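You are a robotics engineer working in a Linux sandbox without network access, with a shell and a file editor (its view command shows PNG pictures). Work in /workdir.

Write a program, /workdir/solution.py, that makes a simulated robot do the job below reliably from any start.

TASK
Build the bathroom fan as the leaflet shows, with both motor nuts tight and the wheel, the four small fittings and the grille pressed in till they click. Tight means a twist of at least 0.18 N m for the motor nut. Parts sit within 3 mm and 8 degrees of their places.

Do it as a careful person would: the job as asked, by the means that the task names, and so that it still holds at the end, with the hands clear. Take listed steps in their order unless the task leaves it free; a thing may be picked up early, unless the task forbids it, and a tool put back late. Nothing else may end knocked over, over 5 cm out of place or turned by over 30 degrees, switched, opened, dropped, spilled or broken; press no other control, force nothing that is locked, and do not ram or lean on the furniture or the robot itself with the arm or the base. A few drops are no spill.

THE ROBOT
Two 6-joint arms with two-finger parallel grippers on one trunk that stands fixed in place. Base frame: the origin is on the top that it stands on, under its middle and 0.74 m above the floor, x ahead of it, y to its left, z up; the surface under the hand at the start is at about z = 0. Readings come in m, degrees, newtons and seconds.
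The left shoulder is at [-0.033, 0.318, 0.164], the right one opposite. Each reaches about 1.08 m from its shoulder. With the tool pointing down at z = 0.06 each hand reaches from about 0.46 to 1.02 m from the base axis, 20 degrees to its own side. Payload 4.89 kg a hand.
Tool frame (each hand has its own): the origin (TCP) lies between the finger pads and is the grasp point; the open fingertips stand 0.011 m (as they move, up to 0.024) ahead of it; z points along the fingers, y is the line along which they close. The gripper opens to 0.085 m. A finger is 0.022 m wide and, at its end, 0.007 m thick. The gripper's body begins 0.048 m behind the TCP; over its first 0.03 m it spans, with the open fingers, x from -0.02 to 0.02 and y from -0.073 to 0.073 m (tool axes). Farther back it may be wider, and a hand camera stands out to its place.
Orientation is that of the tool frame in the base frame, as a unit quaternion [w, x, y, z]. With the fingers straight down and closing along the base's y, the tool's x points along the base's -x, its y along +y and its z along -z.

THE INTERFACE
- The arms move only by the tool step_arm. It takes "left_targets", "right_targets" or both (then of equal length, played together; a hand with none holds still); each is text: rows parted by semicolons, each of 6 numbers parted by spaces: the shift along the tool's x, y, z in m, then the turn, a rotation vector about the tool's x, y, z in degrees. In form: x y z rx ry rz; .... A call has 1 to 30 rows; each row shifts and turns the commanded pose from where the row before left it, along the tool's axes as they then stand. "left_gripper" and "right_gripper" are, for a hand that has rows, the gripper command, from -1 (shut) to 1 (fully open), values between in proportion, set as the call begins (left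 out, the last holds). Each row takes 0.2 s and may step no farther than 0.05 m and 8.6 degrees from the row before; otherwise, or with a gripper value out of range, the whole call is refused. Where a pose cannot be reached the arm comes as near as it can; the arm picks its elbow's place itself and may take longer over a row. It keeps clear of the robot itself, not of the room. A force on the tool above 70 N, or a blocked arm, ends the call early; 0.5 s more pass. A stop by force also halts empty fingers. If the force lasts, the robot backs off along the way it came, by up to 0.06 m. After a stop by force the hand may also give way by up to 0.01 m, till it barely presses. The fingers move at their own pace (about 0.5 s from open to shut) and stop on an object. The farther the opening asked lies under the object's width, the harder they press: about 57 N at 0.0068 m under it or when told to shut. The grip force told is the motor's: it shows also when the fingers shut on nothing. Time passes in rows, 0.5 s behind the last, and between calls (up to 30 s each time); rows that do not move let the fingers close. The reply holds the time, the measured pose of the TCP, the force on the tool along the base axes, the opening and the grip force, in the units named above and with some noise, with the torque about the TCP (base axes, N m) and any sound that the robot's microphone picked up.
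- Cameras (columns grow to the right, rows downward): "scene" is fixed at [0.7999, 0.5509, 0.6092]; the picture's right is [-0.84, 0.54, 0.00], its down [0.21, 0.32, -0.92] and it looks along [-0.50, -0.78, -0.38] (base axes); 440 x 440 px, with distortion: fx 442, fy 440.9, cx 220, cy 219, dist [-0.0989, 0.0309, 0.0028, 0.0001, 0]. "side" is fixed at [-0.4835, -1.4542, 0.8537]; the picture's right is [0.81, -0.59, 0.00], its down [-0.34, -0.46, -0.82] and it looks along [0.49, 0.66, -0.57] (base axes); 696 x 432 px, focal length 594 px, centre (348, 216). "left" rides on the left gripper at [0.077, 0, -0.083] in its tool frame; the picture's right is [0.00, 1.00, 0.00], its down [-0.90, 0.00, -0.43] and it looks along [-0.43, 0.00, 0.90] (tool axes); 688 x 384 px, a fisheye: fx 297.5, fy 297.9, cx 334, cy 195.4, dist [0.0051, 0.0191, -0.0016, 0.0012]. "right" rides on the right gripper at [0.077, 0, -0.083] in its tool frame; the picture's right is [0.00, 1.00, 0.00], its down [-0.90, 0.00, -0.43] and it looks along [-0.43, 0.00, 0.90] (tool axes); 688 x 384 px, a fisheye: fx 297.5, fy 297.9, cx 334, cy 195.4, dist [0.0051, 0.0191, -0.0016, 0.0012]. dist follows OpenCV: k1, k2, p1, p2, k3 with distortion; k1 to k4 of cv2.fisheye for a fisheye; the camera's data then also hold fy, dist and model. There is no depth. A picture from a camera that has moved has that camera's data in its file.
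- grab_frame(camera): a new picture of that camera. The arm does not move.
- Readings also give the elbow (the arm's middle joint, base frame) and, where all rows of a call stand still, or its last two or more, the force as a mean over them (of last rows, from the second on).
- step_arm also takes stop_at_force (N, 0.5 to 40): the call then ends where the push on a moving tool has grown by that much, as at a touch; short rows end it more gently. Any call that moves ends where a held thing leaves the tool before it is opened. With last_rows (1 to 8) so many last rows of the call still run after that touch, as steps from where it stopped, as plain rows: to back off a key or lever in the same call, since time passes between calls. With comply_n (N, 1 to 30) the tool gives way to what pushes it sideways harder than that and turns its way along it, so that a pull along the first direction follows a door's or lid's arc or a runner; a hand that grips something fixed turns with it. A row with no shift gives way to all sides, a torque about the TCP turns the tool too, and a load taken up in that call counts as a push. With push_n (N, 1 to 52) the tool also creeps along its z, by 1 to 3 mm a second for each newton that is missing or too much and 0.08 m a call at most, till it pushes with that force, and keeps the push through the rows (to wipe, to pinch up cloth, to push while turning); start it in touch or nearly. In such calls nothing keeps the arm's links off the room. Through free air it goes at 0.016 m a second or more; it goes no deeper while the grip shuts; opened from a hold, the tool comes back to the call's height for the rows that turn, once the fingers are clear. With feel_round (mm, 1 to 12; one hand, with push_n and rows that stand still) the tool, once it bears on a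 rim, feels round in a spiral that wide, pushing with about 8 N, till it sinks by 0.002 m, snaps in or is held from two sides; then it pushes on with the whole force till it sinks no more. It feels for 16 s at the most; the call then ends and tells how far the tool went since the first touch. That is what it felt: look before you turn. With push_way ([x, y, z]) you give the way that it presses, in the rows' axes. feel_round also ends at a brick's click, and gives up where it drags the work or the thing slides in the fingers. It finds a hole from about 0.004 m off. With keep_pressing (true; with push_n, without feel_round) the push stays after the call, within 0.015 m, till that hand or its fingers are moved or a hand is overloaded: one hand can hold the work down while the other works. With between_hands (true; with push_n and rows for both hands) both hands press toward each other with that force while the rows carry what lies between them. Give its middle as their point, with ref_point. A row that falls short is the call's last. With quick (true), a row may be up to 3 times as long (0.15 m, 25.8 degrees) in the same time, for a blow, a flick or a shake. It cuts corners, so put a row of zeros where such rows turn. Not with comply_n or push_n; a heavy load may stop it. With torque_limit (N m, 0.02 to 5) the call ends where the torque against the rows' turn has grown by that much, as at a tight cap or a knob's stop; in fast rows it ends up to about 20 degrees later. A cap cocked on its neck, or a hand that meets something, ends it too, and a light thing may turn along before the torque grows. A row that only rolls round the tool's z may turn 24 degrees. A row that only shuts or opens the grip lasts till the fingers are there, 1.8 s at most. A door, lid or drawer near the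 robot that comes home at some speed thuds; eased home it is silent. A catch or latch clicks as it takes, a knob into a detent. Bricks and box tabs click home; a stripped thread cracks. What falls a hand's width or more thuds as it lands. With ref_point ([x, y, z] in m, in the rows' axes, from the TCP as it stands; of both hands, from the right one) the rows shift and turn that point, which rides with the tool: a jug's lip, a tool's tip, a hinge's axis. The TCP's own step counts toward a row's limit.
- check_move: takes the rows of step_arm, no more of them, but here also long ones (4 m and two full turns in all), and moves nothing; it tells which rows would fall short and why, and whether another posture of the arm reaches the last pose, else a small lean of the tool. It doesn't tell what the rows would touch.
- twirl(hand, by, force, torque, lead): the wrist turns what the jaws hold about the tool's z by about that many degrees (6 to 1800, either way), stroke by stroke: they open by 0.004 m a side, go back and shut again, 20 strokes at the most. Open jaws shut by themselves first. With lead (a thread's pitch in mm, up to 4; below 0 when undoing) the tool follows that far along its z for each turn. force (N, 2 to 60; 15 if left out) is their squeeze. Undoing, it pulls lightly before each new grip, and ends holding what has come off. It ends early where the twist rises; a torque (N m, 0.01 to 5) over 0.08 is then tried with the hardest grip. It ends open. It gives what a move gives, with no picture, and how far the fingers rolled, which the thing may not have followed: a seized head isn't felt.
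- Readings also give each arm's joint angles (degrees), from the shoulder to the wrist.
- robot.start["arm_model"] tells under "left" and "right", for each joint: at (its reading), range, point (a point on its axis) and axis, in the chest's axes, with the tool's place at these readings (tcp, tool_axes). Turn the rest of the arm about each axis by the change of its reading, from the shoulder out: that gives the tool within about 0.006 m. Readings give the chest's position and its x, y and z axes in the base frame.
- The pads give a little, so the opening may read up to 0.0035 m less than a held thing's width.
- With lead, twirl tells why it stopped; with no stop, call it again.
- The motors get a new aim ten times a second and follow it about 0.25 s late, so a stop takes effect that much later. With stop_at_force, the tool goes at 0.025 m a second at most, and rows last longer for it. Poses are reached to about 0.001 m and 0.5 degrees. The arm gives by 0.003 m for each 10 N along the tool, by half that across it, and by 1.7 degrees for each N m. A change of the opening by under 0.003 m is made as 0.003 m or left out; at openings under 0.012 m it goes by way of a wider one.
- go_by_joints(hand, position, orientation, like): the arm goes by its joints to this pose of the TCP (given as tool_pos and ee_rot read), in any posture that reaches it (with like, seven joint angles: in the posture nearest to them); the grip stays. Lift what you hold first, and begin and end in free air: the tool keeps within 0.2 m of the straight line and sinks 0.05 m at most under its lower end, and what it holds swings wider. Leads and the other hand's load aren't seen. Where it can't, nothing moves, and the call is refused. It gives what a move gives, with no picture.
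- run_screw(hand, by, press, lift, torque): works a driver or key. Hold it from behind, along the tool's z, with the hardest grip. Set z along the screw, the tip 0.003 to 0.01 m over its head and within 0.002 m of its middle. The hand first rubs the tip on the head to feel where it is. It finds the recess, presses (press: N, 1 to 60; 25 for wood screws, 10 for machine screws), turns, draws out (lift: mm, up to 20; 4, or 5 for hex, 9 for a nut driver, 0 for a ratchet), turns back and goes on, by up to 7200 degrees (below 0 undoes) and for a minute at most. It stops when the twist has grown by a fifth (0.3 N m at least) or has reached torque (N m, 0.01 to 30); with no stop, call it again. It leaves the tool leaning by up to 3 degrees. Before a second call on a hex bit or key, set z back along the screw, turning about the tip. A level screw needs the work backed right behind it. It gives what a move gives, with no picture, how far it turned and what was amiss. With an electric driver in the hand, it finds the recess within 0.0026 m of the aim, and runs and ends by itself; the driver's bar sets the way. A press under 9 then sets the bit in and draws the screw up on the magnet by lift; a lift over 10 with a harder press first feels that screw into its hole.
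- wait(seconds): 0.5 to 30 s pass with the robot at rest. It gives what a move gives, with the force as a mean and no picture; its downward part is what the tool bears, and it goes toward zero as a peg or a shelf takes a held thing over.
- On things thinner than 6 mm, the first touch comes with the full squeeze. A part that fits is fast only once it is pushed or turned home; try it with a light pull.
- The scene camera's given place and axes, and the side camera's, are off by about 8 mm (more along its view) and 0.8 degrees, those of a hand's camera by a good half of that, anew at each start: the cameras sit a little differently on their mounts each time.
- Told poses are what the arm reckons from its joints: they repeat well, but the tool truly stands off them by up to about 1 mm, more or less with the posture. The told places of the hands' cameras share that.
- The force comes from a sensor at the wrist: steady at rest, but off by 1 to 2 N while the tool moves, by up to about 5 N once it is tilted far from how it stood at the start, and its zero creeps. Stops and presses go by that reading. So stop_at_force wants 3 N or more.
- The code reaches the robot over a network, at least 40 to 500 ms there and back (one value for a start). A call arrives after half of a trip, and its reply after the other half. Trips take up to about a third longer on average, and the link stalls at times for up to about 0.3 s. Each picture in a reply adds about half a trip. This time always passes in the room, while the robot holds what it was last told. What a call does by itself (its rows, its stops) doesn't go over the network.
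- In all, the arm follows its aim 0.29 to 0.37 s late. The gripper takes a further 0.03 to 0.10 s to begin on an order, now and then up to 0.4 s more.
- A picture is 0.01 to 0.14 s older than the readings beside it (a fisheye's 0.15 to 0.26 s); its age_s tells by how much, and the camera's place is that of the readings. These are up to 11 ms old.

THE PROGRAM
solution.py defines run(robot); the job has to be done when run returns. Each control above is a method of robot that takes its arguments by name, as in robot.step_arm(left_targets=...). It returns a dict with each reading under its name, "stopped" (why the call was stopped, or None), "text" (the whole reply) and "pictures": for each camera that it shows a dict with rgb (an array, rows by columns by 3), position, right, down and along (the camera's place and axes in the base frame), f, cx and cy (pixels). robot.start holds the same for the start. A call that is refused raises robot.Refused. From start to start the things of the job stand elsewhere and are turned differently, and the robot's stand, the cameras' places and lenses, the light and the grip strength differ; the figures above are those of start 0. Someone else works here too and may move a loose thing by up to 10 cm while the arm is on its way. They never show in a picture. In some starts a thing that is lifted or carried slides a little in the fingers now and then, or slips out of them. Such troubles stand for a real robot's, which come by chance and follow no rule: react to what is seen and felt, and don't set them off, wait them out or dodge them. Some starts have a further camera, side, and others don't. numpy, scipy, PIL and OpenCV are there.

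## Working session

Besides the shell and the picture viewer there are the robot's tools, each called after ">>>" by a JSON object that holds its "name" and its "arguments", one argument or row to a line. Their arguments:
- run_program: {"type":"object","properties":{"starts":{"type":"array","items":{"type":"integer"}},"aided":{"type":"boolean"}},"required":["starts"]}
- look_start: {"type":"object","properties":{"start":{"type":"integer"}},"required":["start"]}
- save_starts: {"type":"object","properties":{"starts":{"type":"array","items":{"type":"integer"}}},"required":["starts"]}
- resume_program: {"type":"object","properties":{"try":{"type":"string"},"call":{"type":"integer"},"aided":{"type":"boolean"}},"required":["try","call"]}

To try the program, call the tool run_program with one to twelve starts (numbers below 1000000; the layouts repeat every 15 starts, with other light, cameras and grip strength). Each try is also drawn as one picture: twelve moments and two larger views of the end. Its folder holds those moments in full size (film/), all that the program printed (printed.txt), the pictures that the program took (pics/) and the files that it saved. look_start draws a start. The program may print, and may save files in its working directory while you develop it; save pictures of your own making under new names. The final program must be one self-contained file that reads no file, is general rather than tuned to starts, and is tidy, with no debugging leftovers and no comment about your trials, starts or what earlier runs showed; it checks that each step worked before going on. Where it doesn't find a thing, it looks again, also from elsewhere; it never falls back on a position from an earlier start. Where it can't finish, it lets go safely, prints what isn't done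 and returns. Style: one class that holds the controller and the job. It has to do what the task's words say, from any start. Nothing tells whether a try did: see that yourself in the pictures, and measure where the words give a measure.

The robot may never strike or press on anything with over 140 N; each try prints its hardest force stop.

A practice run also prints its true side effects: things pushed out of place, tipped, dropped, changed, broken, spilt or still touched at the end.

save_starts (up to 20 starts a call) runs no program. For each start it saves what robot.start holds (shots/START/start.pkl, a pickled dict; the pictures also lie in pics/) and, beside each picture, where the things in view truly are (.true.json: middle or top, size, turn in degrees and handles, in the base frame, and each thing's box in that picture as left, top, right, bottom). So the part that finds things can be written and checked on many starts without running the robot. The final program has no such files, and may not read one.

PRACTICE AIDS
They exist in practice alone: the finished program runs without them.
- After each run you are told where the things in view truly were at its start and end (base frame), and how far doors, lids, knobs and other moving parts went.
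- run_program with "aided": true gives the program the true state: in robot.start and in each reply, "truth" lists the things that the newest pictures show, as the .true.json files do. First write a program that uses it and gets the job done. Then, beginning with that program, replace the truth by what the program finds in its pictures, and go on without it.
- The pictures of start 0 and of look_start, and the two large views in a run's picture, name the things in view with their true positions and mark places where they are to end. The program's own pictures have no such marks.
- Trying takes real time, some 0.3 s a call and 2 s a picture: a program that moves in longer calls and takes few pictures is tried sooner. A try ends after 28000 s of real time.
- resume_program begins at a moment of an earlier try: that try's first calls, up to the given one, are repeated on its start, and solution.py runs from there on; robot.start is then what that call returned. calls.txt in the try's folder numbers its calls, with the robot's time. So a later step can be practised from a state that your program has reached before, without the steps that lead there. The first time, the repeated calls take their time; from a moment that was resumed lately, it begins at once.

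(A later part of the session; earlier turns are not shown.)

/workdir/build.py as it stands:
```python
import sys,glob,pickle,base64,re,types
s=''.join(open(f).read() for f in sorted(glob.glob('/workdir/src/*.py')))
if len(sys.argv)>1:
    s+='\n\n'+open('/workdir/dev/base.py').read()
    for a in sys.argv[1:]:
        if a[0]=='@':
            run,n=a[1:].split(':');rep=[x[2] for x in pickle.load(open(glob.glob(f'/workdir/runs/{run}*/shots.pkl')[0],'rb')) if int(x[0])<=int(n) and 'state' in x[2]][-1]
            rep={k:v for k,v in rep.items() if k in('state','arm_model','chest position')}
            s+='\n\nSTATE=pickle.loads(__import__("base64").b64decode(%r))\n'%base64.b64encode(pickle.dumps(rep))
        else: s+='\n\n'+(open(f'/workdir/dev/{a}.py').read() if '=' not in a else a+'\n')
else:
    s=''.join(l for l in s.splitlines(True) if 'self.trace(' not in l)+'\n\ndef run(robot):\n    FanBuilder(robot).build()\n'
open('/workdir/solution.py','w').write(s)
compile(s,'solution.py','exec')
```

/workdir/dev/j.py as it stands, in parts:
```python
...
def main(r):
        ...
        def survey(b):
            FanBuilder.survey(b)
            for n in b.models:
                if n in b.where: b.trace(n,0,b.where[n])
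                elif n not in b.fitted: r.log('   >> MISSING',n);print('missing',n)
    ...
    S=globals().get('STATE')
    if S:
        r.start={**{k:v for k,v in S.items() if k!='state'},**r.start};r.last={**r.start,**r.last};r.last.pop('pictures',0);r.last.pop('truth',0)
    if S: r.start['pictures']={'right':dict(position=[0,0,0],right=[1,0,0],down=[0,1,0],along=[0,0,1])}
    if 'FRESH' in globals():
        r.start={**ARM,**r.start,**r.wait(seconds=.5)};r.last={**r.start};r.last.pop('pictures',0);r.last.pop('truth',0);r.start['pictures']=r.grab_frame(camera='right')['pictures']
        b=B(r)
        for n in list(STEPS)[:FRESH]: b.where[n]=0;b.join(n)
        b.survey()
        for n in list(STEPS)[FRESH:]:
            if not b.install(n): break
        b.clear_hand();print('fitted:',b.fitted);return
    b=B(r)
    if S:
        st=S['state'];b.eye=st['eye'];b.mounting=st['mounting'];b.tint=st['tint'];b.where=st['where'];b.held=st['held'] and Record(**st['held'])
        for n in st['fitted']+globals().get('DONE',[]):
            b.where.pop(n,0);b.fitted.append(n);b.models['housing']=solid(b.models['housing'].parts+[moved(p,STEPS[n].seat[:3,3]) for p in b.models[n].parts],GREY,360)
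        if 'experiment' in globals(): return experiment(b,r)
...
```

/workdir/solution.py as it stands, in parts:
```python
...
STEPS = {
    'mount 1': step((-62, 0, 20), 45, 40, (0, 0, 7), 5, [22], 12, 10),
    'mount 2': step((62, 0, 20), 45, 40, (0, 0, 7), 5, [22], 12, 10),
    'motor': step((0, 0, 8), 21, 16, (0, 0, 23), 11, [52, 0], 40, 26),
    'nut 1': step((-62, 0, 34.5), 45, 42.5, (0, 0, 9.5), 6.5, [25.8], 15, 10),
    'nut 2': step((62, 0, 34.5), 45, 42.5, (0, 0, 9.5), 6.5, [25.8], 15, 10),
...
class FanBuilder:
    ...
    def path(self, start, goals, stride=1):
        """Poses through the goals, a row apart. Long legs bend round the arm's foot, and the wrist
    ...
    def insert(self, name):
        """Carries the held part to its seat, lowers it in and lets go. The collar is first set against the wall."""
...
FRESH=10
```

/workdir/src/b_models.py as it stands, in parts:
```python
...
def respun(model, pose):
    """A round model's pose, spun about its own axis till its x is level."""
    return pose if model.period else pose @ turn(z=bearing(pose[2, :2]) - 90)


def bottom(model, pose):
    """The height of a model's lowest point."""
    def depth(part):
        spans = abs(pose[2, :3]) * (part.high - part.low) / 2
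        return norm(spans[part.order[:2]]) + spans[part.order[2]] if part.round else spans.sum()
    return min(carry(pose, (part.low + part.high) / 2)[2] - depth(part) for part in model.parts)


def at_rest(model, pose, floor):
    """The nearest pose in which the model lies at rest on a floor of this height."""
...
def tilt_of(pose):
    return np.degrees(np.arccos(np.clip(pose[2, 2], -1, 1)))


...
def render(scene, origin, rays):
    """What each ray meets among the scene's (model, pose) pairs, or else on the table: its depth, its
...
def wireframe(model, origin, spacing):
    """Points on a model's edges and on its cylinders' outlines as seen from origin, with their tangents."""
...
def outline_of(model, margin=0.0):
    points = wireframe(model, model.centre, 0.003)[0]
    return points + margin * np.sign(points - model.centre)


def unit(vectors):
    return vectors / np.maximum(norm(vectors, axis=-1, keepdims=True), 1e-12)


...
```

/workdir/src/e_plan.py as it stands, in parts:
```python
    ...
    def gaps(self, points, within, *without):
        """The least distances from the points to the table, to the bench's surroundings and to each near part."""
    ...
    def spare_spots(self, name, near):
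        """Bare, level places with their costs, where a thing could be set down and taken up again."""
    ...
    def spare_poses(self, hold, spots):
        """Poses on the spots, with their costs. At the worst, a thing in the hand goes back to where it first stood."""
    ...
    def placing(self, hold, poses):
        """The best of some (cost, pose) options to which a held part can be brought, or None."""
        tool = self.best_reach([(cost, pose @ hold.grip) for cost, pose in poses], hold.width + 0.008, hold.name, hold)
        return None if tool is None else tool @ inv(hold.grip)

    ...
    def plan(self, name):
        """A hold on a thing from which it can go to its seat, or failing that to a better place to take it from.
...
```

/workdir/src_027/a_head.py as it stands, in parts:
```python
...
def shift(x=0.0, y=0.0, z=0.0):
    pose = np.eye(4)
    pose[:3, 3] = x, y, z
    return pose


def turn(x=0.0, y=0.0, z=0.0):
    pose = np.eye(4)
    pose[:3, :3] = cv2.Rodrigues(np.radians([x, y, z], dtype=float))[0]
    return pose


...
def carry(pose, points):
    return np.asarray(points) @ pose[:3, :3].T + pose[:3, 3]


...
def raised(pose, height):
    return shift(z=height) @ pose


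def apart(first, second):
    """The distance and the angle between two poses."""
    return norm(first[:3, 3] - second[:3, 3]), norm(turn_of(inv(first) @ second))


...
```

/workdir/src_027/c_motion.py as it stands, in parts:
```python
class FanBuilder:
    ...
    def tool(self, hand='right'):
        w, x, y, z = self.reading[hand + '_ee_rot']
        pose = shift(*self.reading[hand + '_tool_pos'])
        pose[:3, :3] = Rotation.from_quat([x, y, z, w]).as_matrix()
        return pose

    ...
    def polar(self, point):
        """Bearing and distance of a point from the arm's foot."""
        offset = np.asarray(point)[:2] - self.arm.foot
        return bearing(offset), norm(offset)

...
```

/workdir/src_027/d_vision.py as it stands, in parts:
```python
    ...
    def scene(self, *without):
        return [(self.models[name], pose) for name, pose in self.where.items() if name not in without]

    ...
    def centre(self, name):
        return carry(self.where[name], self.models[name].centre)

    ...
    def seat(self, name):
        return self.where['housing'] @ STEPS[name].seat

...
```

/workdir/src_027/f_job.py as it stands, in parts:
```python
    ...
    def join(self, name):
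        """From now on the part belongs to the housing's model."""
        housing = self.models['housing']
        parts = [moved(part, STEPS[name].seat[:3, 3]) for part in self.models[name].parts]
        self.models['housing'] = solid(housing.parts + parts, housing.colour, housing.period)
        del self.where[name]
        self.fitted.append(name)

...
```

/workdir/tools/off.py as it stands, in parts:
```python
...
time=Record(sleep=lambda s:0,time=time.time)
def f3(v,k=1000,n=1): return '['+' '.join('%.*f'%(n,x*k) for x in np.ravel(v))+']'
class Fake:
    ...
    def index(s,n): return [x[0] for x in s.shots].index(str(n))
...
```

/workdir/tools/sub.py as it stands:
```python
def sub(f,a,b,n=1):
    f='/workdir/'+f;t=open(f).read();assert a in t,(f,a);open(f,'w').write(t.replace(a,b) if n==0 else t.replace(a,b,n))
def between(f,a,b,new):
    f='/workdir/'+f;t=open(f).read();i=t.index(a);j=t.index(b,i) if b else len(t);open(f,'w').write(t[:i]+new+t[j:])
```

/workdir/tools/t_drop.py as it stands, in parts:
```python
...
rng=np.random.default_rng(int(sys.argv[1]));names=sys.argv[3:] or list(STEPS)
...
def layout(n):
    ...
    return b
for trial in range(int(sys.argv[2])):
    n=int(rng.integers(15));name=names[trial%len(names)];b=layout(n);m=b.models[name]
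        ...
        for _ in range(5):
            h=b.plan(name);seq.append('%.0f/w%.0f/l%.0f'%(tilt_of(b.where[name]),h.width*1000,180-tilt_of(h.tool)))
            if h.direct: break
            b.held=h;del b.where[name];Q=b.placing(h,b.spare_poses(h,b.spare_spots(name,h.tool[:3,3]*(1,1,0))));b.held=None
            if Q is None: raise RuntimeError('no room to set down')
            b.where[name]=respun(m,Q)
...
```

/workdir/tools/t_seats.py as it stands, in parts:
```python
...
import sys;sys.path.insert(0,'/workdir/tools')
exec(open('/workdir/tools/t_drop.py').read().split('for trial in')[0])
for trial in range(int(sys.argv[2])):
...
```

```bash
cd /workdir; grep -v "check every" runs/028_start74/log.txt | cut -c1-190 | grep -n "" | sed -n '1,130p'
```

```text
1:1 t722 R wait {'seconds': 0.5} [421.9 -1039.1 147.1] yaw -28.5 z[0.16 -0.08 -0.98] F [-0.2 -0.6 -0.6] Tz 0.02 g 85.1/0
2:2 pic right ['stopped', 'text', 'taken', 'truth', 'pictures']
3:4 t724 R x9 {'right_gripper': 1.0} [300.6 -1017.1 209.5] yaw -90.1 z[-0.00 0.26 -0.97] F [-1.0 -1.0 -1.7] Tz -0.03 g 85.1/0
4:5 pic right 
5:7 t727 R x4 {'right_gripper': 1.0} [331.0 -856.3 208.8] yaw -90.0 z[-0.00 0.26 -0.97] F [-0.6 -2.0 -1.2] Tz -0.01 g 85.1/0
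6:8 pic right 
7:10 t730 R x9 {'right_gripper': 1.0} [354.0 -613.2 207.6] yaw -30.2 z[-0.23 0.13 -0.97] F [-0.4 -0.9 -1.5] Tz -0.06 g 85.1/0
8:11 pic right 
9:13 t733 R x9 {'right_gripper': 1.0} [322.3 -352.9 207.6] yaw 39.9 z[-0.20 -0.17 -0.97] F [0.0 -0.8 -1.7] Tz -0.05 g 85.1/0
10:14 pic right 
11:16 t736 R x9 {'right_gripper': 1.0} [279.6 -173.5 207.7] yaw 89.8 z[-0.00 -0.26 -0.97] F [-0.1 -1.2 -1.3] Tz -0.01 g 85.1/0
12:17 pic right 
13:   >> housing 0.8607 [319.1 -595.8 41.0] tilt 0 yaw -40.2 | err [2.1 3.2 0.0] tilt 0 yaw -40.0
14:   >> second 0.7554 
15:19 t746 R x12 {'right_gripper': 1.0} [346.4 -576.2 150.3] yaw 35.8 z[-0.21 -0.15 -0.97] F [0.2 0.0 -1.6] Tz -0.03 g 85.1/0
16:20 pic right 
17:22 t750 R x12 {'right_gripper': 1.0} [314.2 -589.2 193.0] yaw -54.3 z[-0.01 0.00 -1.00] F [-0.5 -0.3 -0.8] Tz -0.01 g 85.1/0
18:23 pic right 
19:25 t754 R x12 {'right_gripper': 1.0} [287.6 -627.7 148.9] yaw -134.4 z[0.23 0.25 -0.94] F [-0.4 -0.9 -0.2] Tz 0.06 g 85.1/0
20:26 pic right 
21:28 t758 R x12 {'right_gripper': 1.0} [306.7 -591.0 164.9] yaw -204.2 z[0.07 -0.04 -1.00] F [0.1 -1.4 -1.6] Tz 0.02 g 85.1/0
22:29 pic right 
23:   >> housing 0.8367 [317.4 -599.6 41.0] tilt 0 yaw -40.1 | err [0.4 -0.6 0.0] tilt 0 yaw -40.0
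24:   >> second 0.739 
25:31 t793 R x21 {'right_gripper': 1.0} [319.3 -1007.1 209.9] yaw -40.1 z[-0.20 0.17 -0.97] F [-0.6 -0.4 -1.3] Tz -0.04 g 85.1/0
26:32 pic right 
27:34 t795 R x4 {'right_gripper': 1.0} [349.4 -846.9 209.9] yaw -40.1 z[-0.20 0.16 -0.97] F [-1.2 -0.6 -2.0] Tz -0.07 g 85.1/0
28:35 pic right 
29:37 t798 R x9 {'right_gripper': 1.0} [354.3 -590.8 208.9] yaw 20.0 z[-0.25 -0.09 -0.97] F [-0.5 -0.3 -1.2] Tz -0.03 g 85.1/0
30:38 pic right 
31:40 t801 R x10 {'right_gripper': 1.0} [299.5 -343.6 209.2] yaw 89.8 z[-0.01 -0.26 -0.97] F [0.6 -0.4 -1.2] Tz -0.04 g 85.1/0
32:41 pic right 
33:43 t805 R x10 {'right_gripper': 1.0} [258.9 -182.8 209.0] yaw -220.0 z[0.19 -0.17 -0.97] F [0.1 -1.1 -1.2] Tz 0.02 g 85.1/0
34:44 pic right 
35:46 t809 R x15 {'right_gripper': 1.0} [345.3 -579.8 150.7] yaw 34.9 z[-0.22 -0.15 -0.96] F [0.2 -0.8 -1.6] Tz -0.06 g 85.1/0
36:47 pic right 
37:49 t813 R x12 {'right_gripper': 1.0} [312.4 -592.8 194.0] yaw -54.9 z[-0.00 -0.00 -1.00] F [-0.1 0.1 -1.4] Tz -0.01 g 85.1/0
38:50 pic right 
39:52 t816 R x12 {'right_gripper': 1.0} [285.6 -630.4 149.4] yaw -134.8 z[0.24 0.24 -0.94] F [0.0 -0.9 -0.7] Tz 0.06 g 85.1/0
40:53 pic right 
41:55 t820 R x12 {'right_gripper': 1.0} [305.5 -593.8 165.4] yaw -205.0 z[0.07 -0.04 -1.00] F [-0.2 -0.8 -1.0] Tz -0.01 g 85.1/0
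42:56 pic right 
43:   >> housing 0.8276 [317.4 -599.7 41.0] tilt 0 yaw -40.1 | err [0.4 -0.7 0.0] tilt 0 yaw -40.0
44:58 t854 R x12 {'right_gripper': 1.0} [279.0 -1006.8 211.1] yaw -140.1 z[0.19 0.16 -0.97] F [-0.1 -0.8 -1.0] Tz 0.04 g 85.1/0
45:59 pic right 
46:61 t856 R x4 {'right_gripper': 1.0} [309.9 -846.7 207.7] yaw -140.3 z[0.19 0.16 -0.97] F [0.1 -1.3 -1.0] Tz 0.06 g 85.1/0
47:62 pic right 
48:64 t859 R x9 {'right_gripper': 1.0} [334.9 -626.3 206.7] yaw -80.2 z[-0.05 0.25 -0.97] F [-1.1 -1.3 -1.2] Tz -0.04 g 85.1/0
49:65 pic right 
50:67 t862 R x9 {'right_gripper': 1.0} [326.7 -374.8 206.2] yaw -10.2 z[-0.26 0.04 -0.97] F [0.0 0.0 -1.5] Tz -0.03 g 85.1/0
51:68 pic right 
52:70 t865 R x9 {'right_gripper': 1.0} [300.4 -182.5 208.2] yaw 40.0 z[-0.20 -0.17 -0.97] F [-0.3 -0.4 -0.9] Tz -0.04 g 85.1/0
53:71 pic right 
54:73 t869 R x12 {'right_gripper': 1.0} [345.7 -579.4 150.6] yaw 35.1 z[-0.21 -0.15 -0.97] F [-0.2 -0.1 -1.8] Tz -0.01 g 85.1/0
55:74 pic right 
56:76 t872 R x12 {'right_gripper': 1.0} [313.0 -592.6 193.8] yaw -54.9 z[-0.01 -0.00 -1.00] F [-0.6 -1.4 -1.2] Tz -0.01 g 85.1/0
57:77 pic right 
58:79 t876 R x12 {'right_gripper': 1.0} [285.5 -631.0 149.0] yaw -134.9 z[0.24 0.24 -0.94] F [-0.4 -0.8 -0.1] Tz 0.04 g 85.1/0
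59:80 pic right 
60:82 t880 R x12 {'right_gripper': 1.0} [305.4 -593.2 165.1] yaw -204.9 z[0.08 -0.04 -1.00] F [-0.3 -0.6 -1.1] Tz 0.00 g 85.1/0
61:83 pic right 
62:   >> housing 0.8184 [317.4 -599.7 41.0] tilt 0 yaw -40.1 | err [0.4 -0.7 0.0] tilt 0 yaw -40.0
63:   >> foot 0 [60.0 -419.9 115.0] tilt 0 yaw 0.0
64:   >> housing 0 [317.4 -599.7 41.0] tilt 0 yaw -40.1 | err [0.4 -0.7 0.0] tilt 0 yaw -40.0
65:   >> board 1 0 [351.0 -299.9 6.0] tilt 0 yaw 90.0 | err [1.0 0.1 0.0] tilt 0 yaw -90.0
66:   >> MISSING board 2
67:   >> collar 0 [452.5 -1057.3 21.1] tilt 90 yaw -96.2 | err [4.5 -5.3 -6.9] tilt 101 yaw 90.0
68:   >> grille 0 [372.9 -301.9 22.5] tilt 0 yaw 0.1 | err [0.9 0.1 -0.5] tilt 0 yaw 0.0
69:===== collar cpu 134
70:84 check right hand would fall short: row 4, 5, 6, 7, 8 (row 4: joint 6 at its end (1 is at the shoulder); short by 0.08 m and 12.0 degrees; no clear posture r
71:87 t915 R x14 {'right_gripper': 1.0} [452.4 -1050.3 97.4] yaw -186.3 z[-0.01 0.00 -1.00] F [-0.4 -0.9 -0.9] Tz 0.00 g 85.1/0
72:88 pic right 
73:   >> collar 0.4064 
74:90 t920 R x2  [452.2 -1050.2 147.7] yaw -186.3 z[-0.01 -0.00 -1.00] F [-0.7 -0.1 -1.5] Tz -0.01 g 85.1/0
75:91 t924 R x15 {'right_gripper': 1.0} [450.6 -1048.2 147.5] yaw -76.0 z[0.04 -0.17 -0.98] F [0.1 -0.2 -0.9] Tz -0.02 g 85.1/0
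76:92 pic right 
77:   >> collar 0.4251 
78:   >> collar TROUBLE it is no longer there 0 
79:93 t941 R x1 {'stop_at_force': 15} [450.5 -1048.1 147.3] yaw -76.1 z[0.04 -0.17 -0.98] F [0.2 -0.3 -1.1] Tz -0.01 g 85.1/0
80:95 t943 R x6 {'right_gripper': 1.0} [425.1 -1034.4 147.3] yaw -28.2 z[0.15 -0.09 -0.98] F [0.1 -1.1 -1.1] Tz 0.02 g 85.1/0
81:96 pic right 
82:98 t947 R x12 {'right_gripper': 1.0} [460.4 -1020.5 147.0] yaw -108.4 z[-0.07 -0.17 -0.98] F [0.5 -0.9 -0.6] Tz -0.05 g 85.1/0
83:99 pic right 
84:   >> collar sought 0.483 
85:   >> collar seated -0.3633 [407.5 -675.5 49.8] tilt 0 yaw -40.1 | err [-40.5 376.5 21.8] tilt 101 yaw 90.0
86:101 t961 R x21 {'right_gripper': 1.0} [347.4 -579.1 148.9] yaw 35.0 z[-0.22 -0.15 -0.96] F [0.4 -1.0 -1.0] Tz -0.09 g 85.1/0
87:102 pic right 
88:104 t965 R x12 {'right_gripper': 1.0} [314.4 -592.0 192.1] yaw -55.1 z[-0.00 -0.01 -1.00] F [0.0 -0.5 -0.9] Tz -0.01 g 85.1/0
89:105 pic right 
90:107 t968 R x12 {'right_gripper': 1.0} [286.2 -631.3 148.5] yaw -135.0 z[0.23 0.23 -0.94] F [-0.7 -0.7 -0.8] Tz 0.02 g 85.1/0
91:108 pic right 
92:110 t972 R x12 {'right_gripper': 1.0} [305.9 -594.5 164.4] yaw -205.0 z[0.07 -0.05 -1.00] F [0.3 -0.7 -0.7] Tz 0.00 g 85.1/0
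93:111 pic right 
94:   >> housing 0.8246 [317.4 -599.4 41.0] tilt 0 yaw -40.1 | err [0.4 -0.4 0.0] tilt 0 yaw -40.0
95:   >> collar sought 0.483 
96:   >> collar seated 0.4119 [404.4 -672.5 48.7] tilt 0 yaw -39.9 | err [-43.6 379.5 20.7] tilt 101 yaw 90.0
97:113 t1006 R x15 {'right_gripper': 1.0} [299.5 -1016.4 210.0] yaw -90.1 z[-0.01 0.26 -0.97] F [-0.6 -0.3 -1.0] Tz -0.01 g 85.1/0
98:114 pic right 
99:116 t1008 R x4 {'right_gripper': 1.0} [329.8 -856.3 209.5] yaw -90.0 z[-0.01 0.25 -0.97] F [-0.3 -1.1 -0.7] Tz -0.01 g 85.1/0
100:117 pic right 
101:119 t1011 R x9 {'right_gripper': 1.0} [353.6 -613.6 208.2] yaw -30.0 z[-0.23 0.12 -0.97] F [-0.7 -0.2 -1.9] Tz -0.05 g 85.1/0
102:120 pic right 
103:122 t1014 R x9 {'right_gripper': 1.0} [320.8 -353.6 207.3] yaw 40.1 z[-0.20 -0.17 -0.96] F [0.0 -0.6 -1.5] Tz -0.04 g 85.1/0
104:123 pic right 
105:125 t1018 R x9 {'right_gripper': 1.0} [281.6 -173.5 207.8] yaw 89.7 z[-0.01 -0.27 -0.96] F [0.4 -0.8 -1.0] Tz -0.03 g 85.1/0
106:126 pic right 
107:   >> collar sought 0.4678 
108:   >> collar seated -0.08373 [406.3 -674.9 45.5] tilt 0 yaw -41.0 | err [-41.7 377.1 17.5] tilt 101 yaw 90.0
109:128 t1049 R x27 {'right_gripper': 1.0} [416.0 -1026.4 148.5] yaw -28.3 z[0.14 -0.08 -0.99] F [-0.2 -0.5 -0.6] Tz 0.01 g 85.1/0
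110:129 pic right 
111:131 t1053 R x12 {'right_gripper': 1.0} [451.3 -1013.5 147.9] yaw -108.3 z[-0.06 -0.17 -0.98] F [-0.4 0.1 -1.1] Tz -0.01 g 85.1/0
112:132 pic right 
113:134 t1069 R x30 {'right_gripper': 1.0} [358.4 -83.4 144.9] yaw 56.7 z[0.09 0.14 -0.99] F [0.1 -0.8 -0.9] Tz 0.03 g 85.1/0
114:135 t1072 R x12 {'right_gripper': 1.0} [55.0 -73.3 150.3] yaw -236.9 z[-0.10 0.14 -0.98] F [-0.2 -0.6 -0.9] Tz -0.01 g 85.1/0
115:136 pic right 
116:137 check right hand would fall short: row 4, 5 (row 4: the arm would meet the robot's body; short by 0.003 m and 7.0 degrees; no clear posture reaches the last
117:139 t1075 R x9 {'right_gripper': 1.0} [31.0 -76.9 147.7] yaw 73.1 z[0.04 0.16 -0.99] F [-0.8 -0.8 -1.7] Tz 0.01 g 85.1/0
118:140 pic right 
119:142 t1082 R x11 {'right_gripper': 1.0} [90.4 -273.8 145.9] yaw 87.1 z[-0.05 -0.77 -0.64] F [1.3 -0.1 -0.2] Tz -0.20 g 85.1/0
120:143 pic right 
121:145 t1086 R x16 {'right_gripper': 1.0} [190.8 -366.1 144.7] yaw 7.0 z[-0.76 -0.09 -0.64] F [0.3 0.6 -1.8] Tz 0.00 g 85.1/0
122:146 pic right 
123:148 t1109 R x11 {'right_gripper': 1.0} [346.3 -567.8 146.6] yaw 5.5 z[0.16 0.01 -0.99] F [-1.1 -0.9 -0.7] Tz 0.03 g 85.1/0
124:149 pic right 
125:151 t1113 R x12 {'right_gripper': 1.0} [367.7 -537.7 146.4] yaw -74.8 z[0.04 -0.17 -0.98] F [-0.4 -0.8 -1.4] Tz -0.01 g 85.1/0
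126:152 pic right 
127:155 t1147 R x19 {'right_gripper': -0.529} [422.8 -319.7 97.1] yaw 28.8 z[-0.68 -0.37 -0.63] F [0.5 0.5 -1.2] Tz -0.07 g 20.0/0
128:156 pic right 
129:   >> collar 0.4484 
130:158 t1151 R x2  [423.0 -320.1 145.3] yaw 28.9 z[-0.68 -0.37 -0.63] F [0.4 0.3 -1.8] Tz -0.08 g 20.0/0
```

```bash
cd /workdir; grep -B7 "did not get through" runs/028_start74/log.txt | cut -c1-330; python3 - <<'E'
import sys; sys.path.insert(0,'tools')
from sub import sub
sub('dev/j.py',"        b.survey()\n        for n in list(STEPS)[FRESH:]","        b.where.update(globals().get('KNOWN_BOARDS',{}));b.survey()\n        for n in list(STEPS)[FRESH:]")
E
python3 build.py j arm FRESH=10 "KNOWN_BOARDS={'board 1':shift(.35,-.3)@turn(z=-90),'board 2':shift(.35,-.89)@turn(z=-90)}"; tail -n 4 solution.py | cut -c1-200
```

```text
531 check every row is in reach
532 t2102 R x12 {'right_gripper': 1.0} [452.1 -63.5 146.8] yaw -11.0 z[0.16 -0.04 -0.99] F [-1.1 -0.7 -0.4] Tz 0.02 g 84.7/0
533 pic right 
   >> collar sought 0 
   >> collar seated -0.3633 [407.5 -675.4 49.8] tilt 0 yaw -40.1 | err [-40.5 376.6 21.8] tilt 101 yaw 90.0
534 check every row is in reach
535 t2106 R x15 {'right_gripper': 1.0} [340.0 -577.4 155.2] yaw 34.4 z[-0.23 -0.15 -0.96] F [-1.1 0.0 -0.4] Tz -0.02 g 84.7/0
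   >> collar TROUBLE the hand did not get through 0 
--
549 t2143 R x28 {'right_gripper': 1.0} [365.2 -349.9 146.9] yaw -218.3 z[-0.15 0.10 -0.98] F [-1.0 0.4 -0.6] Tz -0.03 g 85.1/0
550 pic right 
   >> collar 0.2397 
   >> collar TROUBLE it is no longer there 0 
551 t2160 R x1 {'stop_at_force': 15} [364.9 -349.8 147.0] yaw -218.4 z[-0.15 0.10 -0.98] F [-1.1 0.4 -0.5] Tz -0.02 g 85.1/0
552 check every row is in reach
553 t2168 R x30 {'right_gripper': 1.0} [292.8 -1014.6 214.5] yaw -90.7 z[-0.01 0.25 -0.97] F [-1.5 0.4 -0.7] Tz -0.05 g 85.1/0
   >> collar TROUBLE the hand did not get through 0 
FRESH=10


KNOWN_BOARDS={'board 1':shift(.35,-.3)@turn(z=-90),'board 2':shift(.35,-.89)@turn(z=-90)}
```

>>> {"name": "resume_program", "arguments": {
  "try": "027_start74",
  "call": 451,
  "aided": true
}}

```text
start 74: the program ran to its end; ended at 934 s after 149 calls; force stops 0; side effects: none; picture: runs/029_start74/film.png
truly, at the start (base frame, m): fan housing middle [0.317, -0.598, 0.041], turned -40.0 degrees; motor mount middle [0.134, -0.251, 0.006], turned -34.0 degrees; fan motor middle [0.325, -0.855, 0.038], turned -90.0 degrees; motor mount middle [0.271, -0.141, 0.006], turned 92.0 degrees; duct collar middle [0.432, -0.959, 0.051], turned -90.0 degrees; motor nut middle [0.187, -0.163, 0.008], turned -77.0 degrees; motor capacitor middle [0.325, -0.982, 0.025], turned -90.0 degrees; motor nut middle [0.233, -0.39, 0.014], turned -90.0 degrees; blower wheel middle [0.432, -0.825, 0.019], turned -90.0 degrees; fan grille middle [0.372, -0.302, 0.023], turned 0.0 degrees; fan receptacle middle [0.242, -0.805, 0.021], turned -90.0 degrees; cable gland middle [0.13, -0.985, 0.014], turned 30.0 degrees; humidity sensor middle [0.264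, -1.0, 0.016], turned 168.0 degrees; fan parts board middle [0.35, -0.89, 0.006], turned -90.0 degrees; orange crew t-shirt middle [0.192, 0.143, 0.044], its own corners (two of the hem, then the upper outer ends) [[0.098, 0.135, 0.003], [0.202, 0.162, 0.002], [0.111, 0.014, 0.012], [0.123, 0.202, 0.001]], the middle of its top edge [0.302, 0.111, 0.004], 12% lying open; fan grille board middle [0.35, -0.3, 0.006], turned -90.0 degrees
truly, at the end (base frame, m): fan housing middle [0.317, -0.599, 0.041], turned -40.0 degrees; fan motor middle [0.313, -0.597, 0.04], turned -40.0 degrees; duct collar middle [0.407, -0.675, 0.048], turned -40.0 degrees; motor nut middle [0.266, -0.557, 0.042], turned -109.0 degrees; motor capacitor middle [0.313, -0.505, 0.058], turned -100.0 degrees; blower wheel middle [0.313, -0.597, 0.067], turned -100.0 degrees; fan grille middle [0.314, -0.597, 0.092], turned -40.0 degrees; fan receptacle middle [0.223, -0.611, 0.055], turned -40.0 degrees; cable gland middle [0.314, -0.689, 0.054], turned -26.0 degrees; humidity sensor middle [0.405, -0.582, 0.056], turned 140.0 degrees; fan leaflet middle [0.629, -0.613, 0.133], turned -91.0 degrees; fan parts board middle [0.35, -0.89, 0.006], turned -90.0 degrees; fan grille board middle [0.35, -0.3, 0.006], turned -90.0 degrees; orange crew t-shirt middle [0.192, 0.143, 0.044], its own corners (two of the hem, then the upper outer ends) [[0.098, 0.135, 0.003], [0.202, 0.162, 0.002], [0.111, 0.014, 0.012], [0.123, 0.202, 0.001]], the middle of its top edge [0.302, 0.111, 0.004], 12% lying open
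fitted: ['mount 1', 'mount 2', 'motor', 'nut 1', 'nut 2', 'wheel', 'gland', 'receptacle', 'sensor', 'capacitor', 'collar', 'grille']
```

```bash
cd /workdir; sed -n '/===== collar/,/===== grille/p' runs/029_start74/log.txt | grep -v "check every" | cut -c1-175
```

```text
===== collar cpu 24
32 t778 R x13 {'right_gripper': 1.0} [449.7 -1051.1 104.5] yaw -185.3 z[-0.00 0.19 -0.98] F [-0.3 -1.0 -1.1] Tz 0.01 g 85.1/0
33 pic right 
   >> collar 0.409 
35 t781 R x1  [450.6 -1051.1 148.1] yaw -185.3 z[-0.01 0.19 -0.98] F [-1.4 -1.0 -1.2] Tz -0.05 g 85.1/0
36 t785 R x15 {'right_gripper': 1.0} [447.3 -1043.8 147.4] yaw -75.4 z[0.04 -0.17 -0.98] F [0.3 -0.7 -0.7] Tz -0.01 g 85.1/0
37 pic right 
   >> collar 0.7962 [448.8 -1052.2 28.1] tilt 101 yaw 89.7 | err [0.8 -0.2 0.1] tilt 101 yaw 90.0
40 t792 R x13 {'right_gripper': 1.0} [450.1 -1050.7 103.8] yaw -5.8 z[-0.00 0.19 -0.98] F [-0.5 -1.1 -0.7] Tz 0.01 g 85.1/0
41 pic right 
   >> collar 0.7886 [448.9 -1052.2 28.3] tilt 101 yaw 87.6 | err [0.9 -0.2 0.3] tilt 101 yaw 90.0
44 t797 R x1 {'right_gripper': 1.0} [450.1 -1050.8 103.8] yaw -5.8 z[-0.00 0.19 -0.98] F [-0.1 -0.9 -0.5] Tz 0.01 g 85.1/0
45 t799 R x2 {'stop_at_force': 6} [450.3 -1050.7 53.5] yaw -5.8 z[-0.00 0.19 -0.98] F [0.1 -0.8 -0.7] Tz 0.02 g 85.1/0
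46 t800 R x1  [450.2 -1050.7 53.5] yaw -5.7 z[0.01 0.19 -0.98] F [-0.8 -0.9 -0.5] Tz 0.00 g 85.1/0
47 t802 R x1 {'right_gripper': 0.588} [449.7 -1050.4 54.0] yaw -5.7 z[0.01 0.19 -0.98] F [-0.6 -1.1 -0.7] Tz 0.00 g 75.9/44
48 pic right 
   >> load 0.8521 [448.2 -1052.9 28.8] tilt 101 yaw 89.1 slid [0.9 -0.5 -0.4] | err [0.2 0.1 0.8] tilt 101 yaw 90.0
49 t804 R x1 {'stop_at_force': 12} [449.7 -1050.2 61.9] yaw -5.7 z[0.01 0.18 -0.98] F [-0.4 -0.4 -1.7] Tz 0.00 g 75.9/43
50 t805 R x3  [448.7 -1049.9 177.2] yaw -5.7 z[0.01 0.19 -0.98] F [-0.5 -1.0 -1.9] Tz -0.02 g 75.9/44
52 t808 R x6  [381.0 -894.6 76.2] yaw -35.6 z[0.01 -0.01 -1.00] F [0.0 -1.0 -1.1] Tz 0.01 g 75.9/44
53 t810 R x1 {'stop_at_force': 3.5} [380.9 -895.1 51.9] yaw -35.6 z[0.01 -0.01 -1.00] F [0.0 -1.0 0.3] Tz -0.01 g 75.9/45 stopped in row 1 (right hand): TOUCH
54 t811 R x1 {'right_gripper': 0.965} [380.9 -895.0 51.9] yaw -35.6 z[0.01 -0.01 -1.00] F [0.0 -0.6 -0.6] Tz 0.00 g 84.0/0
55 t812 R x2  [380.9 -894.7 145.6] yaw -35.6 z[0.01 -0.01 -1.00] F [-0.4 -0.3 -0.2] Tz 0.01 g 84.0/0
58 t817 R x17 {'right_gripper': -0.529} [342.5 -946.7 85.3] yaw -125.4 z[0.44 0.62 -0.65] F [-0.3 -1.7 0.0] Tz 0.15 g 19.6/0
59 pic right 
   >> collar 1.018 [375.9 -901.0 27.0] tilt 90 yaw -125.5 | err [-0.1 -1.0 0.0] tilt 90 yaw 167.0
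61 t819 R x2  [342.7 -946.9 146.1] yaw -125.4 z[0.44 0.62 -0.65] F [-1.0 -1.6 -0.6] Tz 0.08 g 19.6/0
62 t822 R x9 {'right_gripper': 1.0} [378.7 -890.3 147.7] yaw -105.7 z[-0.05 -0.17 -0.98] F [0.4 -0.4 -0.8] Tz -0.03 g 85.1/0
63 pic right 
   >> collar 0.922 [376.3 -900.7 27.0] tilt 90 yaw -125.6 | err [0.3 -0.7 0.0] tilt 90 yaw 167.0
66 t828 R x11 {'right_gripper': -0.529} [342.8 -947.4 85.6] yaw -125.5 z[0.45 0.62 -0.64] F [-0.7 -1.6 -0.3] Tz 0.12 g 20.0/0
67 pic right 
   >> collar 0.9253 [376.0 -900.8 27.0] tilt 90 yaw -125.6 | err [-0.0 -0.8 0.0] tilt 90 yaw 167.0
70 t832 R x1 {'right_gripper': -0.529} [342.9 -947.3 85.7] yaw -125.5 z[0.45 0.62 -0.65] F [-0.5 -1.5 -0.2] Tz 0.13 g 20.0/0
71 t835 R x2 {'stop_at_force': 6} [342.7 -948.1 35.8] yaw -125.5 z[0.45 0.62 -0.65] F [-0.8 -1.5 -0.6] Tz 0.09 g 20.0/0
72 t836 R x1 {'right_gripper': -1.0} [342.7 -948.1 35.7] yaw -125.5 z[0.45 0.62 -0.65] F [-0.7 -1.7 -0.5] Tz 0.10 g 7.9/44
73 pic right 
   >> load 0.9875 [376.4 -901.7 27.2] tilt 90 yaw -82.1 slid [-0.1 0.4 -0.3] | err [0.4 -1.7 0.2] tilt 90 yaw 21.0
74 t838 R x1 {'stop_at_force': 12} [342.5 -948.0 43.4] yaw -125.5 z[0.44 0.62 -0.65] F [-0.9 -1.7 -1.8] Tz 0.07 g 7.9/45
75 t839 R x3  [341.9 -947.3 151.2] yaw -125.5 z[0.44 0.62 -0.65] F [-1.5 -1.8 -1.6] Tz 0.03 g 7.9/44
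77 t844 R x17  [344.2 -892.1 133.8] yaw -90.1 z[0.01 -0.64 -0.76] F [1.5 0.2 -1.5] Tz -0.16 g 7.9/45
78 t846 R x1 {'stop_at_force': 3.5} [344.2 -892.1 109.5] yaw -90.0 z[0.01 -0.64 -0.76] F [0.0 -0.3 0.7] Tz -0.01 g 7.9/45 stopped in row 1 (right hand): TOUCH
79 t847 R x1 {'right_gripper': -0.624} [344.2 -892.1 109.5] yaw -90.0 z[0.01 -0.64 -0.76] F [-0.2 0.1 -0.3] Tz -0.01 g 16.1/0
80 t848 R x1  [344.1 -891.2 147.1] yaw -90.1 z[0.01 -0.65 -0.76] F [1.1 -0.4 -0.3] Tz -0.16 g 16.1/0
83 t850 R x6 {'right_gripper': -0.529} [344.0 -907.7 153.1] yaw -89.8 z[0.00 -0.00 -1.00] F [-0.5 -0.4 -0.8] Tz 0.00 g 20.0/0
84 pic right 
   >> collar 0.9103 [345.0 -900.3 50.5] tilt 0 yaw -90.5 | err [1.0 -0.3 -0.5] tilt 0 yaw -90.0
87 t853 R x1 {'right_gripper': -0.529} [344.0 -907.5 153.5] yaw -90.4 z[-0.00 -0.00 -1.00] F [-0.4 -0.8 -0.8] Tz 0.00 g 20.0/0
88 t856 R x2 {'stop_at_force': 6} [344.7 -907.6 103.7] yaw -90.4 z[-0.00 -0.00 -1.00] F [-0.2 -0.8 -0.8] Tz 0.01 g 20.0/0
89 t857 R x1 {'right_gripper': -1.0} [344.7 -907.6 103.6] yaw -90.4 z[-0.00 -0.00 -1.00] F [-0.3 -0.9 -0.6] Tz 0.00 g 7.9/45
90 pic right 
   >> load 0.9348 [345.6 -900.3 51.0] tilt 0 yaw -90.4 slid [-0.1 0.9 -0.4] | err [0.6 -0.3 0.0] tilt 0 yaw -90.0
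91 t858 R x1 {'stop_at_force': 12} [344.8 -907.7 111.2] yaw -90.4 z[-0.00 -0.00 -1.00] F [0.5 -0.6 -1.9] Tz -0.03 g 7.9/45
92 t860 R x3  [344.0 -907.1 218.6] yaw -90.4 z[-0.00 -0.00 -1.00] F [0.2 -0.5 -2.4] Tz -0.02 g 7.9/45
94 t862 R x9  [416.3 -682.6 217.7] yaw -40.4 z[0.00 -0.01 -1.00] F [-0.2 -0.3 -1.6] Tz -0.01 g 7.9/45
95 pic right 
   >> load 0.8523 [410.9 -677.9 166.0] tilt 0 yaw -40.5 slid [0.0 -0.1 -0.7] | err [-0.1 0.1 0.0] tilt 0 yaw -40.0
   >> housing 0.894 [317.0 -599.2 41.0] tilt 0 yaw -40.3 | err [-0.0 -0.2 0.0] tilt 0 yaw -40.0
96 t866 R x2 {'stop_at_force': 7} [416.4 -683.0 162.4] yaw -40.4 z[0.00 -0.01 -1.00] F [0.1 -0.2 -0.6] Tz 0.02 g 7.9/44
97 pic right 
   >> load 0.8234 [411.1 -678.0 110.8] tilt 0 yaw -40.5 slid [-0.0 0.3 -0.2] | err [0.1 0.0 0.8] tilt 0 yaw -40.0
   >> housing 0.8155 [317.2 -598.7 41.0] tilt 0 yaw -40.3 | err [0.2 0.3 0.0] tilt 0 yaw -40.0
98 t868 R x1 {'stop_at_force': 3} [411.6 -678.9 162.3] yaw -40.2 z[0.01 -0.01 -1.00] F [1.0 -1.7 -1.5] Tz 0.06 g 7.9/45 stopped in row 1 (right hand): TOUCH
99 t869 R x1  [412.4 -679.7 162.0] yaw -40.4 z[0.00 -0.01 -1.00] F [0.0 -0.6 -1.4] Tz 0.00 g 7.9/45
100 t872 R x2 {'stop_at_force': 5} [412.8 -679.8 100.3] yaw -40.4 z[0.00 -0.00 -1.00] F [-0.2 0.0 1.0] Tz 0.03 g 7.9/45 stopped in row 2 (right hand): TOUCH
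   >> left 0.001005 
101 t874 R x1 {'right_gripper': -0.624} [412.8 -679.8 100.3] yaw -40.4 z[0.00 -0.00 -1.00] F [-0.1 -0.2 -0.6] Tz 0.00 g 16.1/0
103 t875 R x2  [412.1 -680.0 125.0] yaw -40.4 z[0.00 -0.00 -1.00] F [-0.7 -0.3 -1.1] Tz -0.01 g 16.1/0
104 t876 R x1 {'right_gripper': -1.0} [412.2 -680.0 124.9] yaw -40.4 z[0.00 -0.00 -1.00] F [-1.0 -0.1 -1.3] Tz 0.00 g 0.0/36
105 t878 R x1 {'stop_at_force': 5} [412.8 -680.2 116.4] yaw -40.4 z[0.00 -0.00 -1.00] F [-0.2 0.5 0.4] Tz -0.01 g 0.0/35 stopped in row 1 (right hand): TOUCH
   >> touch -0.0001168 
106 t880 R x5 {'push_n': 15, 'push_way': [0.0, -0.0, 1.0]} [412.8 -680.3 116.3] yaw -40.4 z[0.00 -0.00 -1.00] F [0.5 2.0 14.4] Tz 0.01 g 0.0/34
   >> pressed -0.0002168 
107 t880 R x1  [412.4 -679.3 144.1] yaw -40.3 z[0.00 -0.01 -1.00] F [0.1 0.1 -1.1] Tz -0.01 g 0.0/36
===== grille cpu 43
```

```bash
cd /workdir; cat > tools/t_lean.py <<'E'
"""planner-only drop test with settling on rims: python3 tools/t_lean.py seed count [names]"""
import sys;t=open('/workdir/tools/t_drop.py').read();exec(t[:t.index('for trial in')])
from scipy.optimize import minimize
def land(b,m,P):
    out=wireframe(m,m.centre+.0001,.0015)[0];c=carry(P,m.centre);g=np.arange(-m.radius-.004,m.radius+.004,.0005);X,Y=np.meshgrid(c[0]+g,c[1]+g)
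    sky=np.r_[c[:2],100];rays=unit(np.dstack([X,Y,0*X]).reshape(-1,3)-sky);H=np.maximum(sky[2]+rays[:,2]*render(b.scene(),sky,rays).depth,0).reshape(X.shape).astype(np.float32)
    def pose(v):
        Q=shift(*c)@turn(*v,0)@shift(*-c)@P;q=carry(Q,out);i=np.clip(((q[:,:2]-c[:2]-g[0])/.0005).round().astype(int),0,len(g)-1)
        return raised(Q,(H[i[:,1],i[:,0]]-q[:,2]).max())
    f=lambda v:carry(pose(v),m.centre)[2]*1000
    r=minimize(f,[0,0],method='Nelder-Mead',options=dict(initial_simplex=[[0,0],[3,0],[0,3]],xatol=.3,fatol=.02))
    return pose(r.x),H.max()
for trial in range(int(sys.argv[2])):
    n=int(rng.integers(15));name=names[trial%len(names)];b=layout(n);m=b.models[name]
    if any(k not in b.where for k in STEPS): continue
    for k in STEPS:
        if k==name: break
        b.join(k)
    a,z=b.centre(name),b.seat(name)[:3,3];b.homes[name]=b.where.pop(name)
    if tilt_of(b.homes[name])>3: b.homes={}
    for _ in range(300):
        p=a+(rng.random()<.3)*rng.random()*(z-a)+rng.normal(0,.045,3);p[2]=.02;k=int(rng.integers(len(m.rests)))
        if p[0]>.49: continue
        P0=at_rest(m,shift(*p)@turn(z=rng.random()*360)@m.rests[k]@shift(*-m.centre),0);P,top=land(b,m,P0);ang=apart(P,P0)[1]
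        if 5<ang<40 and bottom(m,P)<.0075 and b.gaps(carry(P,outline_of(m)),.02).min()>-.0005 and (top<.013 or rng.random()<.3): break
    else: continue
    b.where[name]=respun(m,P);loc=carry(inv(b.where['housing']),p);inside=abs(loc[0])<.1 and abs(loc[1])<.095;seq=[];t0=time.time()
    try:
        for _ in range(5):
            h=b.plan(name);seq.append('%.0f/w%.0f/l%.0f'%(tilt_of(b.where[name]),h.width*1000,180-tilt_of(h.tool)))
            if h.direct: break
            b.held=h;del b.where[name];Q=b.placing(h,b.spare_poses(h,b.spare_spots(name,h.tool[:3,3]*(1,1,0))));b.held=None
            if Q is None: raise RuntimeError('no room to set down')
            b.where[name]=respun(m,Q)
        else: raise RuntimeError('loop')
        res='ok'
    except RuntimeError as e: res='FAIL '+str(e);pickle.dump((n,name,P),open(f'/tmp/lean_{sys.argv[1]}_{trial}.pkl','wb'))
    print(res,'|',trial,name,'L%d'%n,'IN' if inside else 'out',f3(p[:2],1000,0),'top%.0f'%(1000*top),'rest',k,'lean %.0f'%ang,'r%.2f'%b.polar(p)[1],seq,'%.0fs'%(time.time()-t0),flush=True)
E
export OMP_NUM_THREADS=1; (timeout 560 python3 tools/t_lean.py 1 240 > /tmp/l1.txt 2>&1 &); timeout 560 python3 tools/t_lean.py 2 240 > /tmp/l2.txt 2>&1; sleep 2; cat /tmp/l1.txt /tmp/l2.txt | awk '{print $1}' | sort | uniq -c; grep -hv ^ok /tmp/l1.txt /tmp/l2.txt
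```

```text
    221 ok
```

```bash
cd /workdir; python3 build.py; rm -rf src_030; cp -r src src_030; diff solution.py runs/027_start67/solution.py; awk 'length>120' solution.py | wc -l; grep -c "trace\|truth\|pickle" solution.py; md5sum solution.py
```

```text
206,210c206,208
< # Further grips for a big part that has fallen over: the handle, the axis to close along, the bite and the width.
< SPARE_GRIPS = {'collar': [((2, 0, 37.5), 'y', 3, 68), ((0, 0, 37.5), 'x', -20, 42), ((6, 0, 85), 'y', 2, 8),
<                           ((-19, 0, 37.75), 'z', 9, 75.5)],
<                'motor': [((0, 0, 36), 'x', 0, 56), ((0, 0, 10), 'x', 0, 56)]}
< CLOSING = {'x': turn(z=90), 'y': turn(), 'z': turn(x=90)}
---
> # Further grips for a big part that has fallen over: the handle, its turn about z, the bite and the width.
> SPARE_GRIPS = {'collar': [((2, 0, 37.5), 0, 3, 68), ((0, 0, 37.5), 90, -20, 42), ((6, 0, 85), 0, 2, 8)],
>                'motor': [((0, 0, 36), 90, 0, 56), ((0, 0, 10), 90, 0, 56)]}
1146,1147c1144,1145
<             sides += [(shift(*np.divide(handle, 1000)) @ CLOSING[axis] @ turn(z=spin), bite / 1000, width / 1000)
<                       for handle, axis, bite, width in SPARE_GRIPS.get(name, ()) for spin in (0, 180)]
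---
>             sides += [(shift(*np.divide(handle, 1000)) @ turn(z=yaw + spin), bite / 1000, width / 1000)
>                       for handle, yaw, bite, width in SPARE_GRIPS.get(name, ()) for spin in (0, 180)]
1172c1170
<             for lift, room in itertools.product(lifts, (min(0.012, WIDEST - width), 0.006)):
---
>             for lift, room in itertools.product(lifts, (0.012, 0.006)):
0
0
bea4635ad1c8e676782a456c9d95d2fb  solution.py
```

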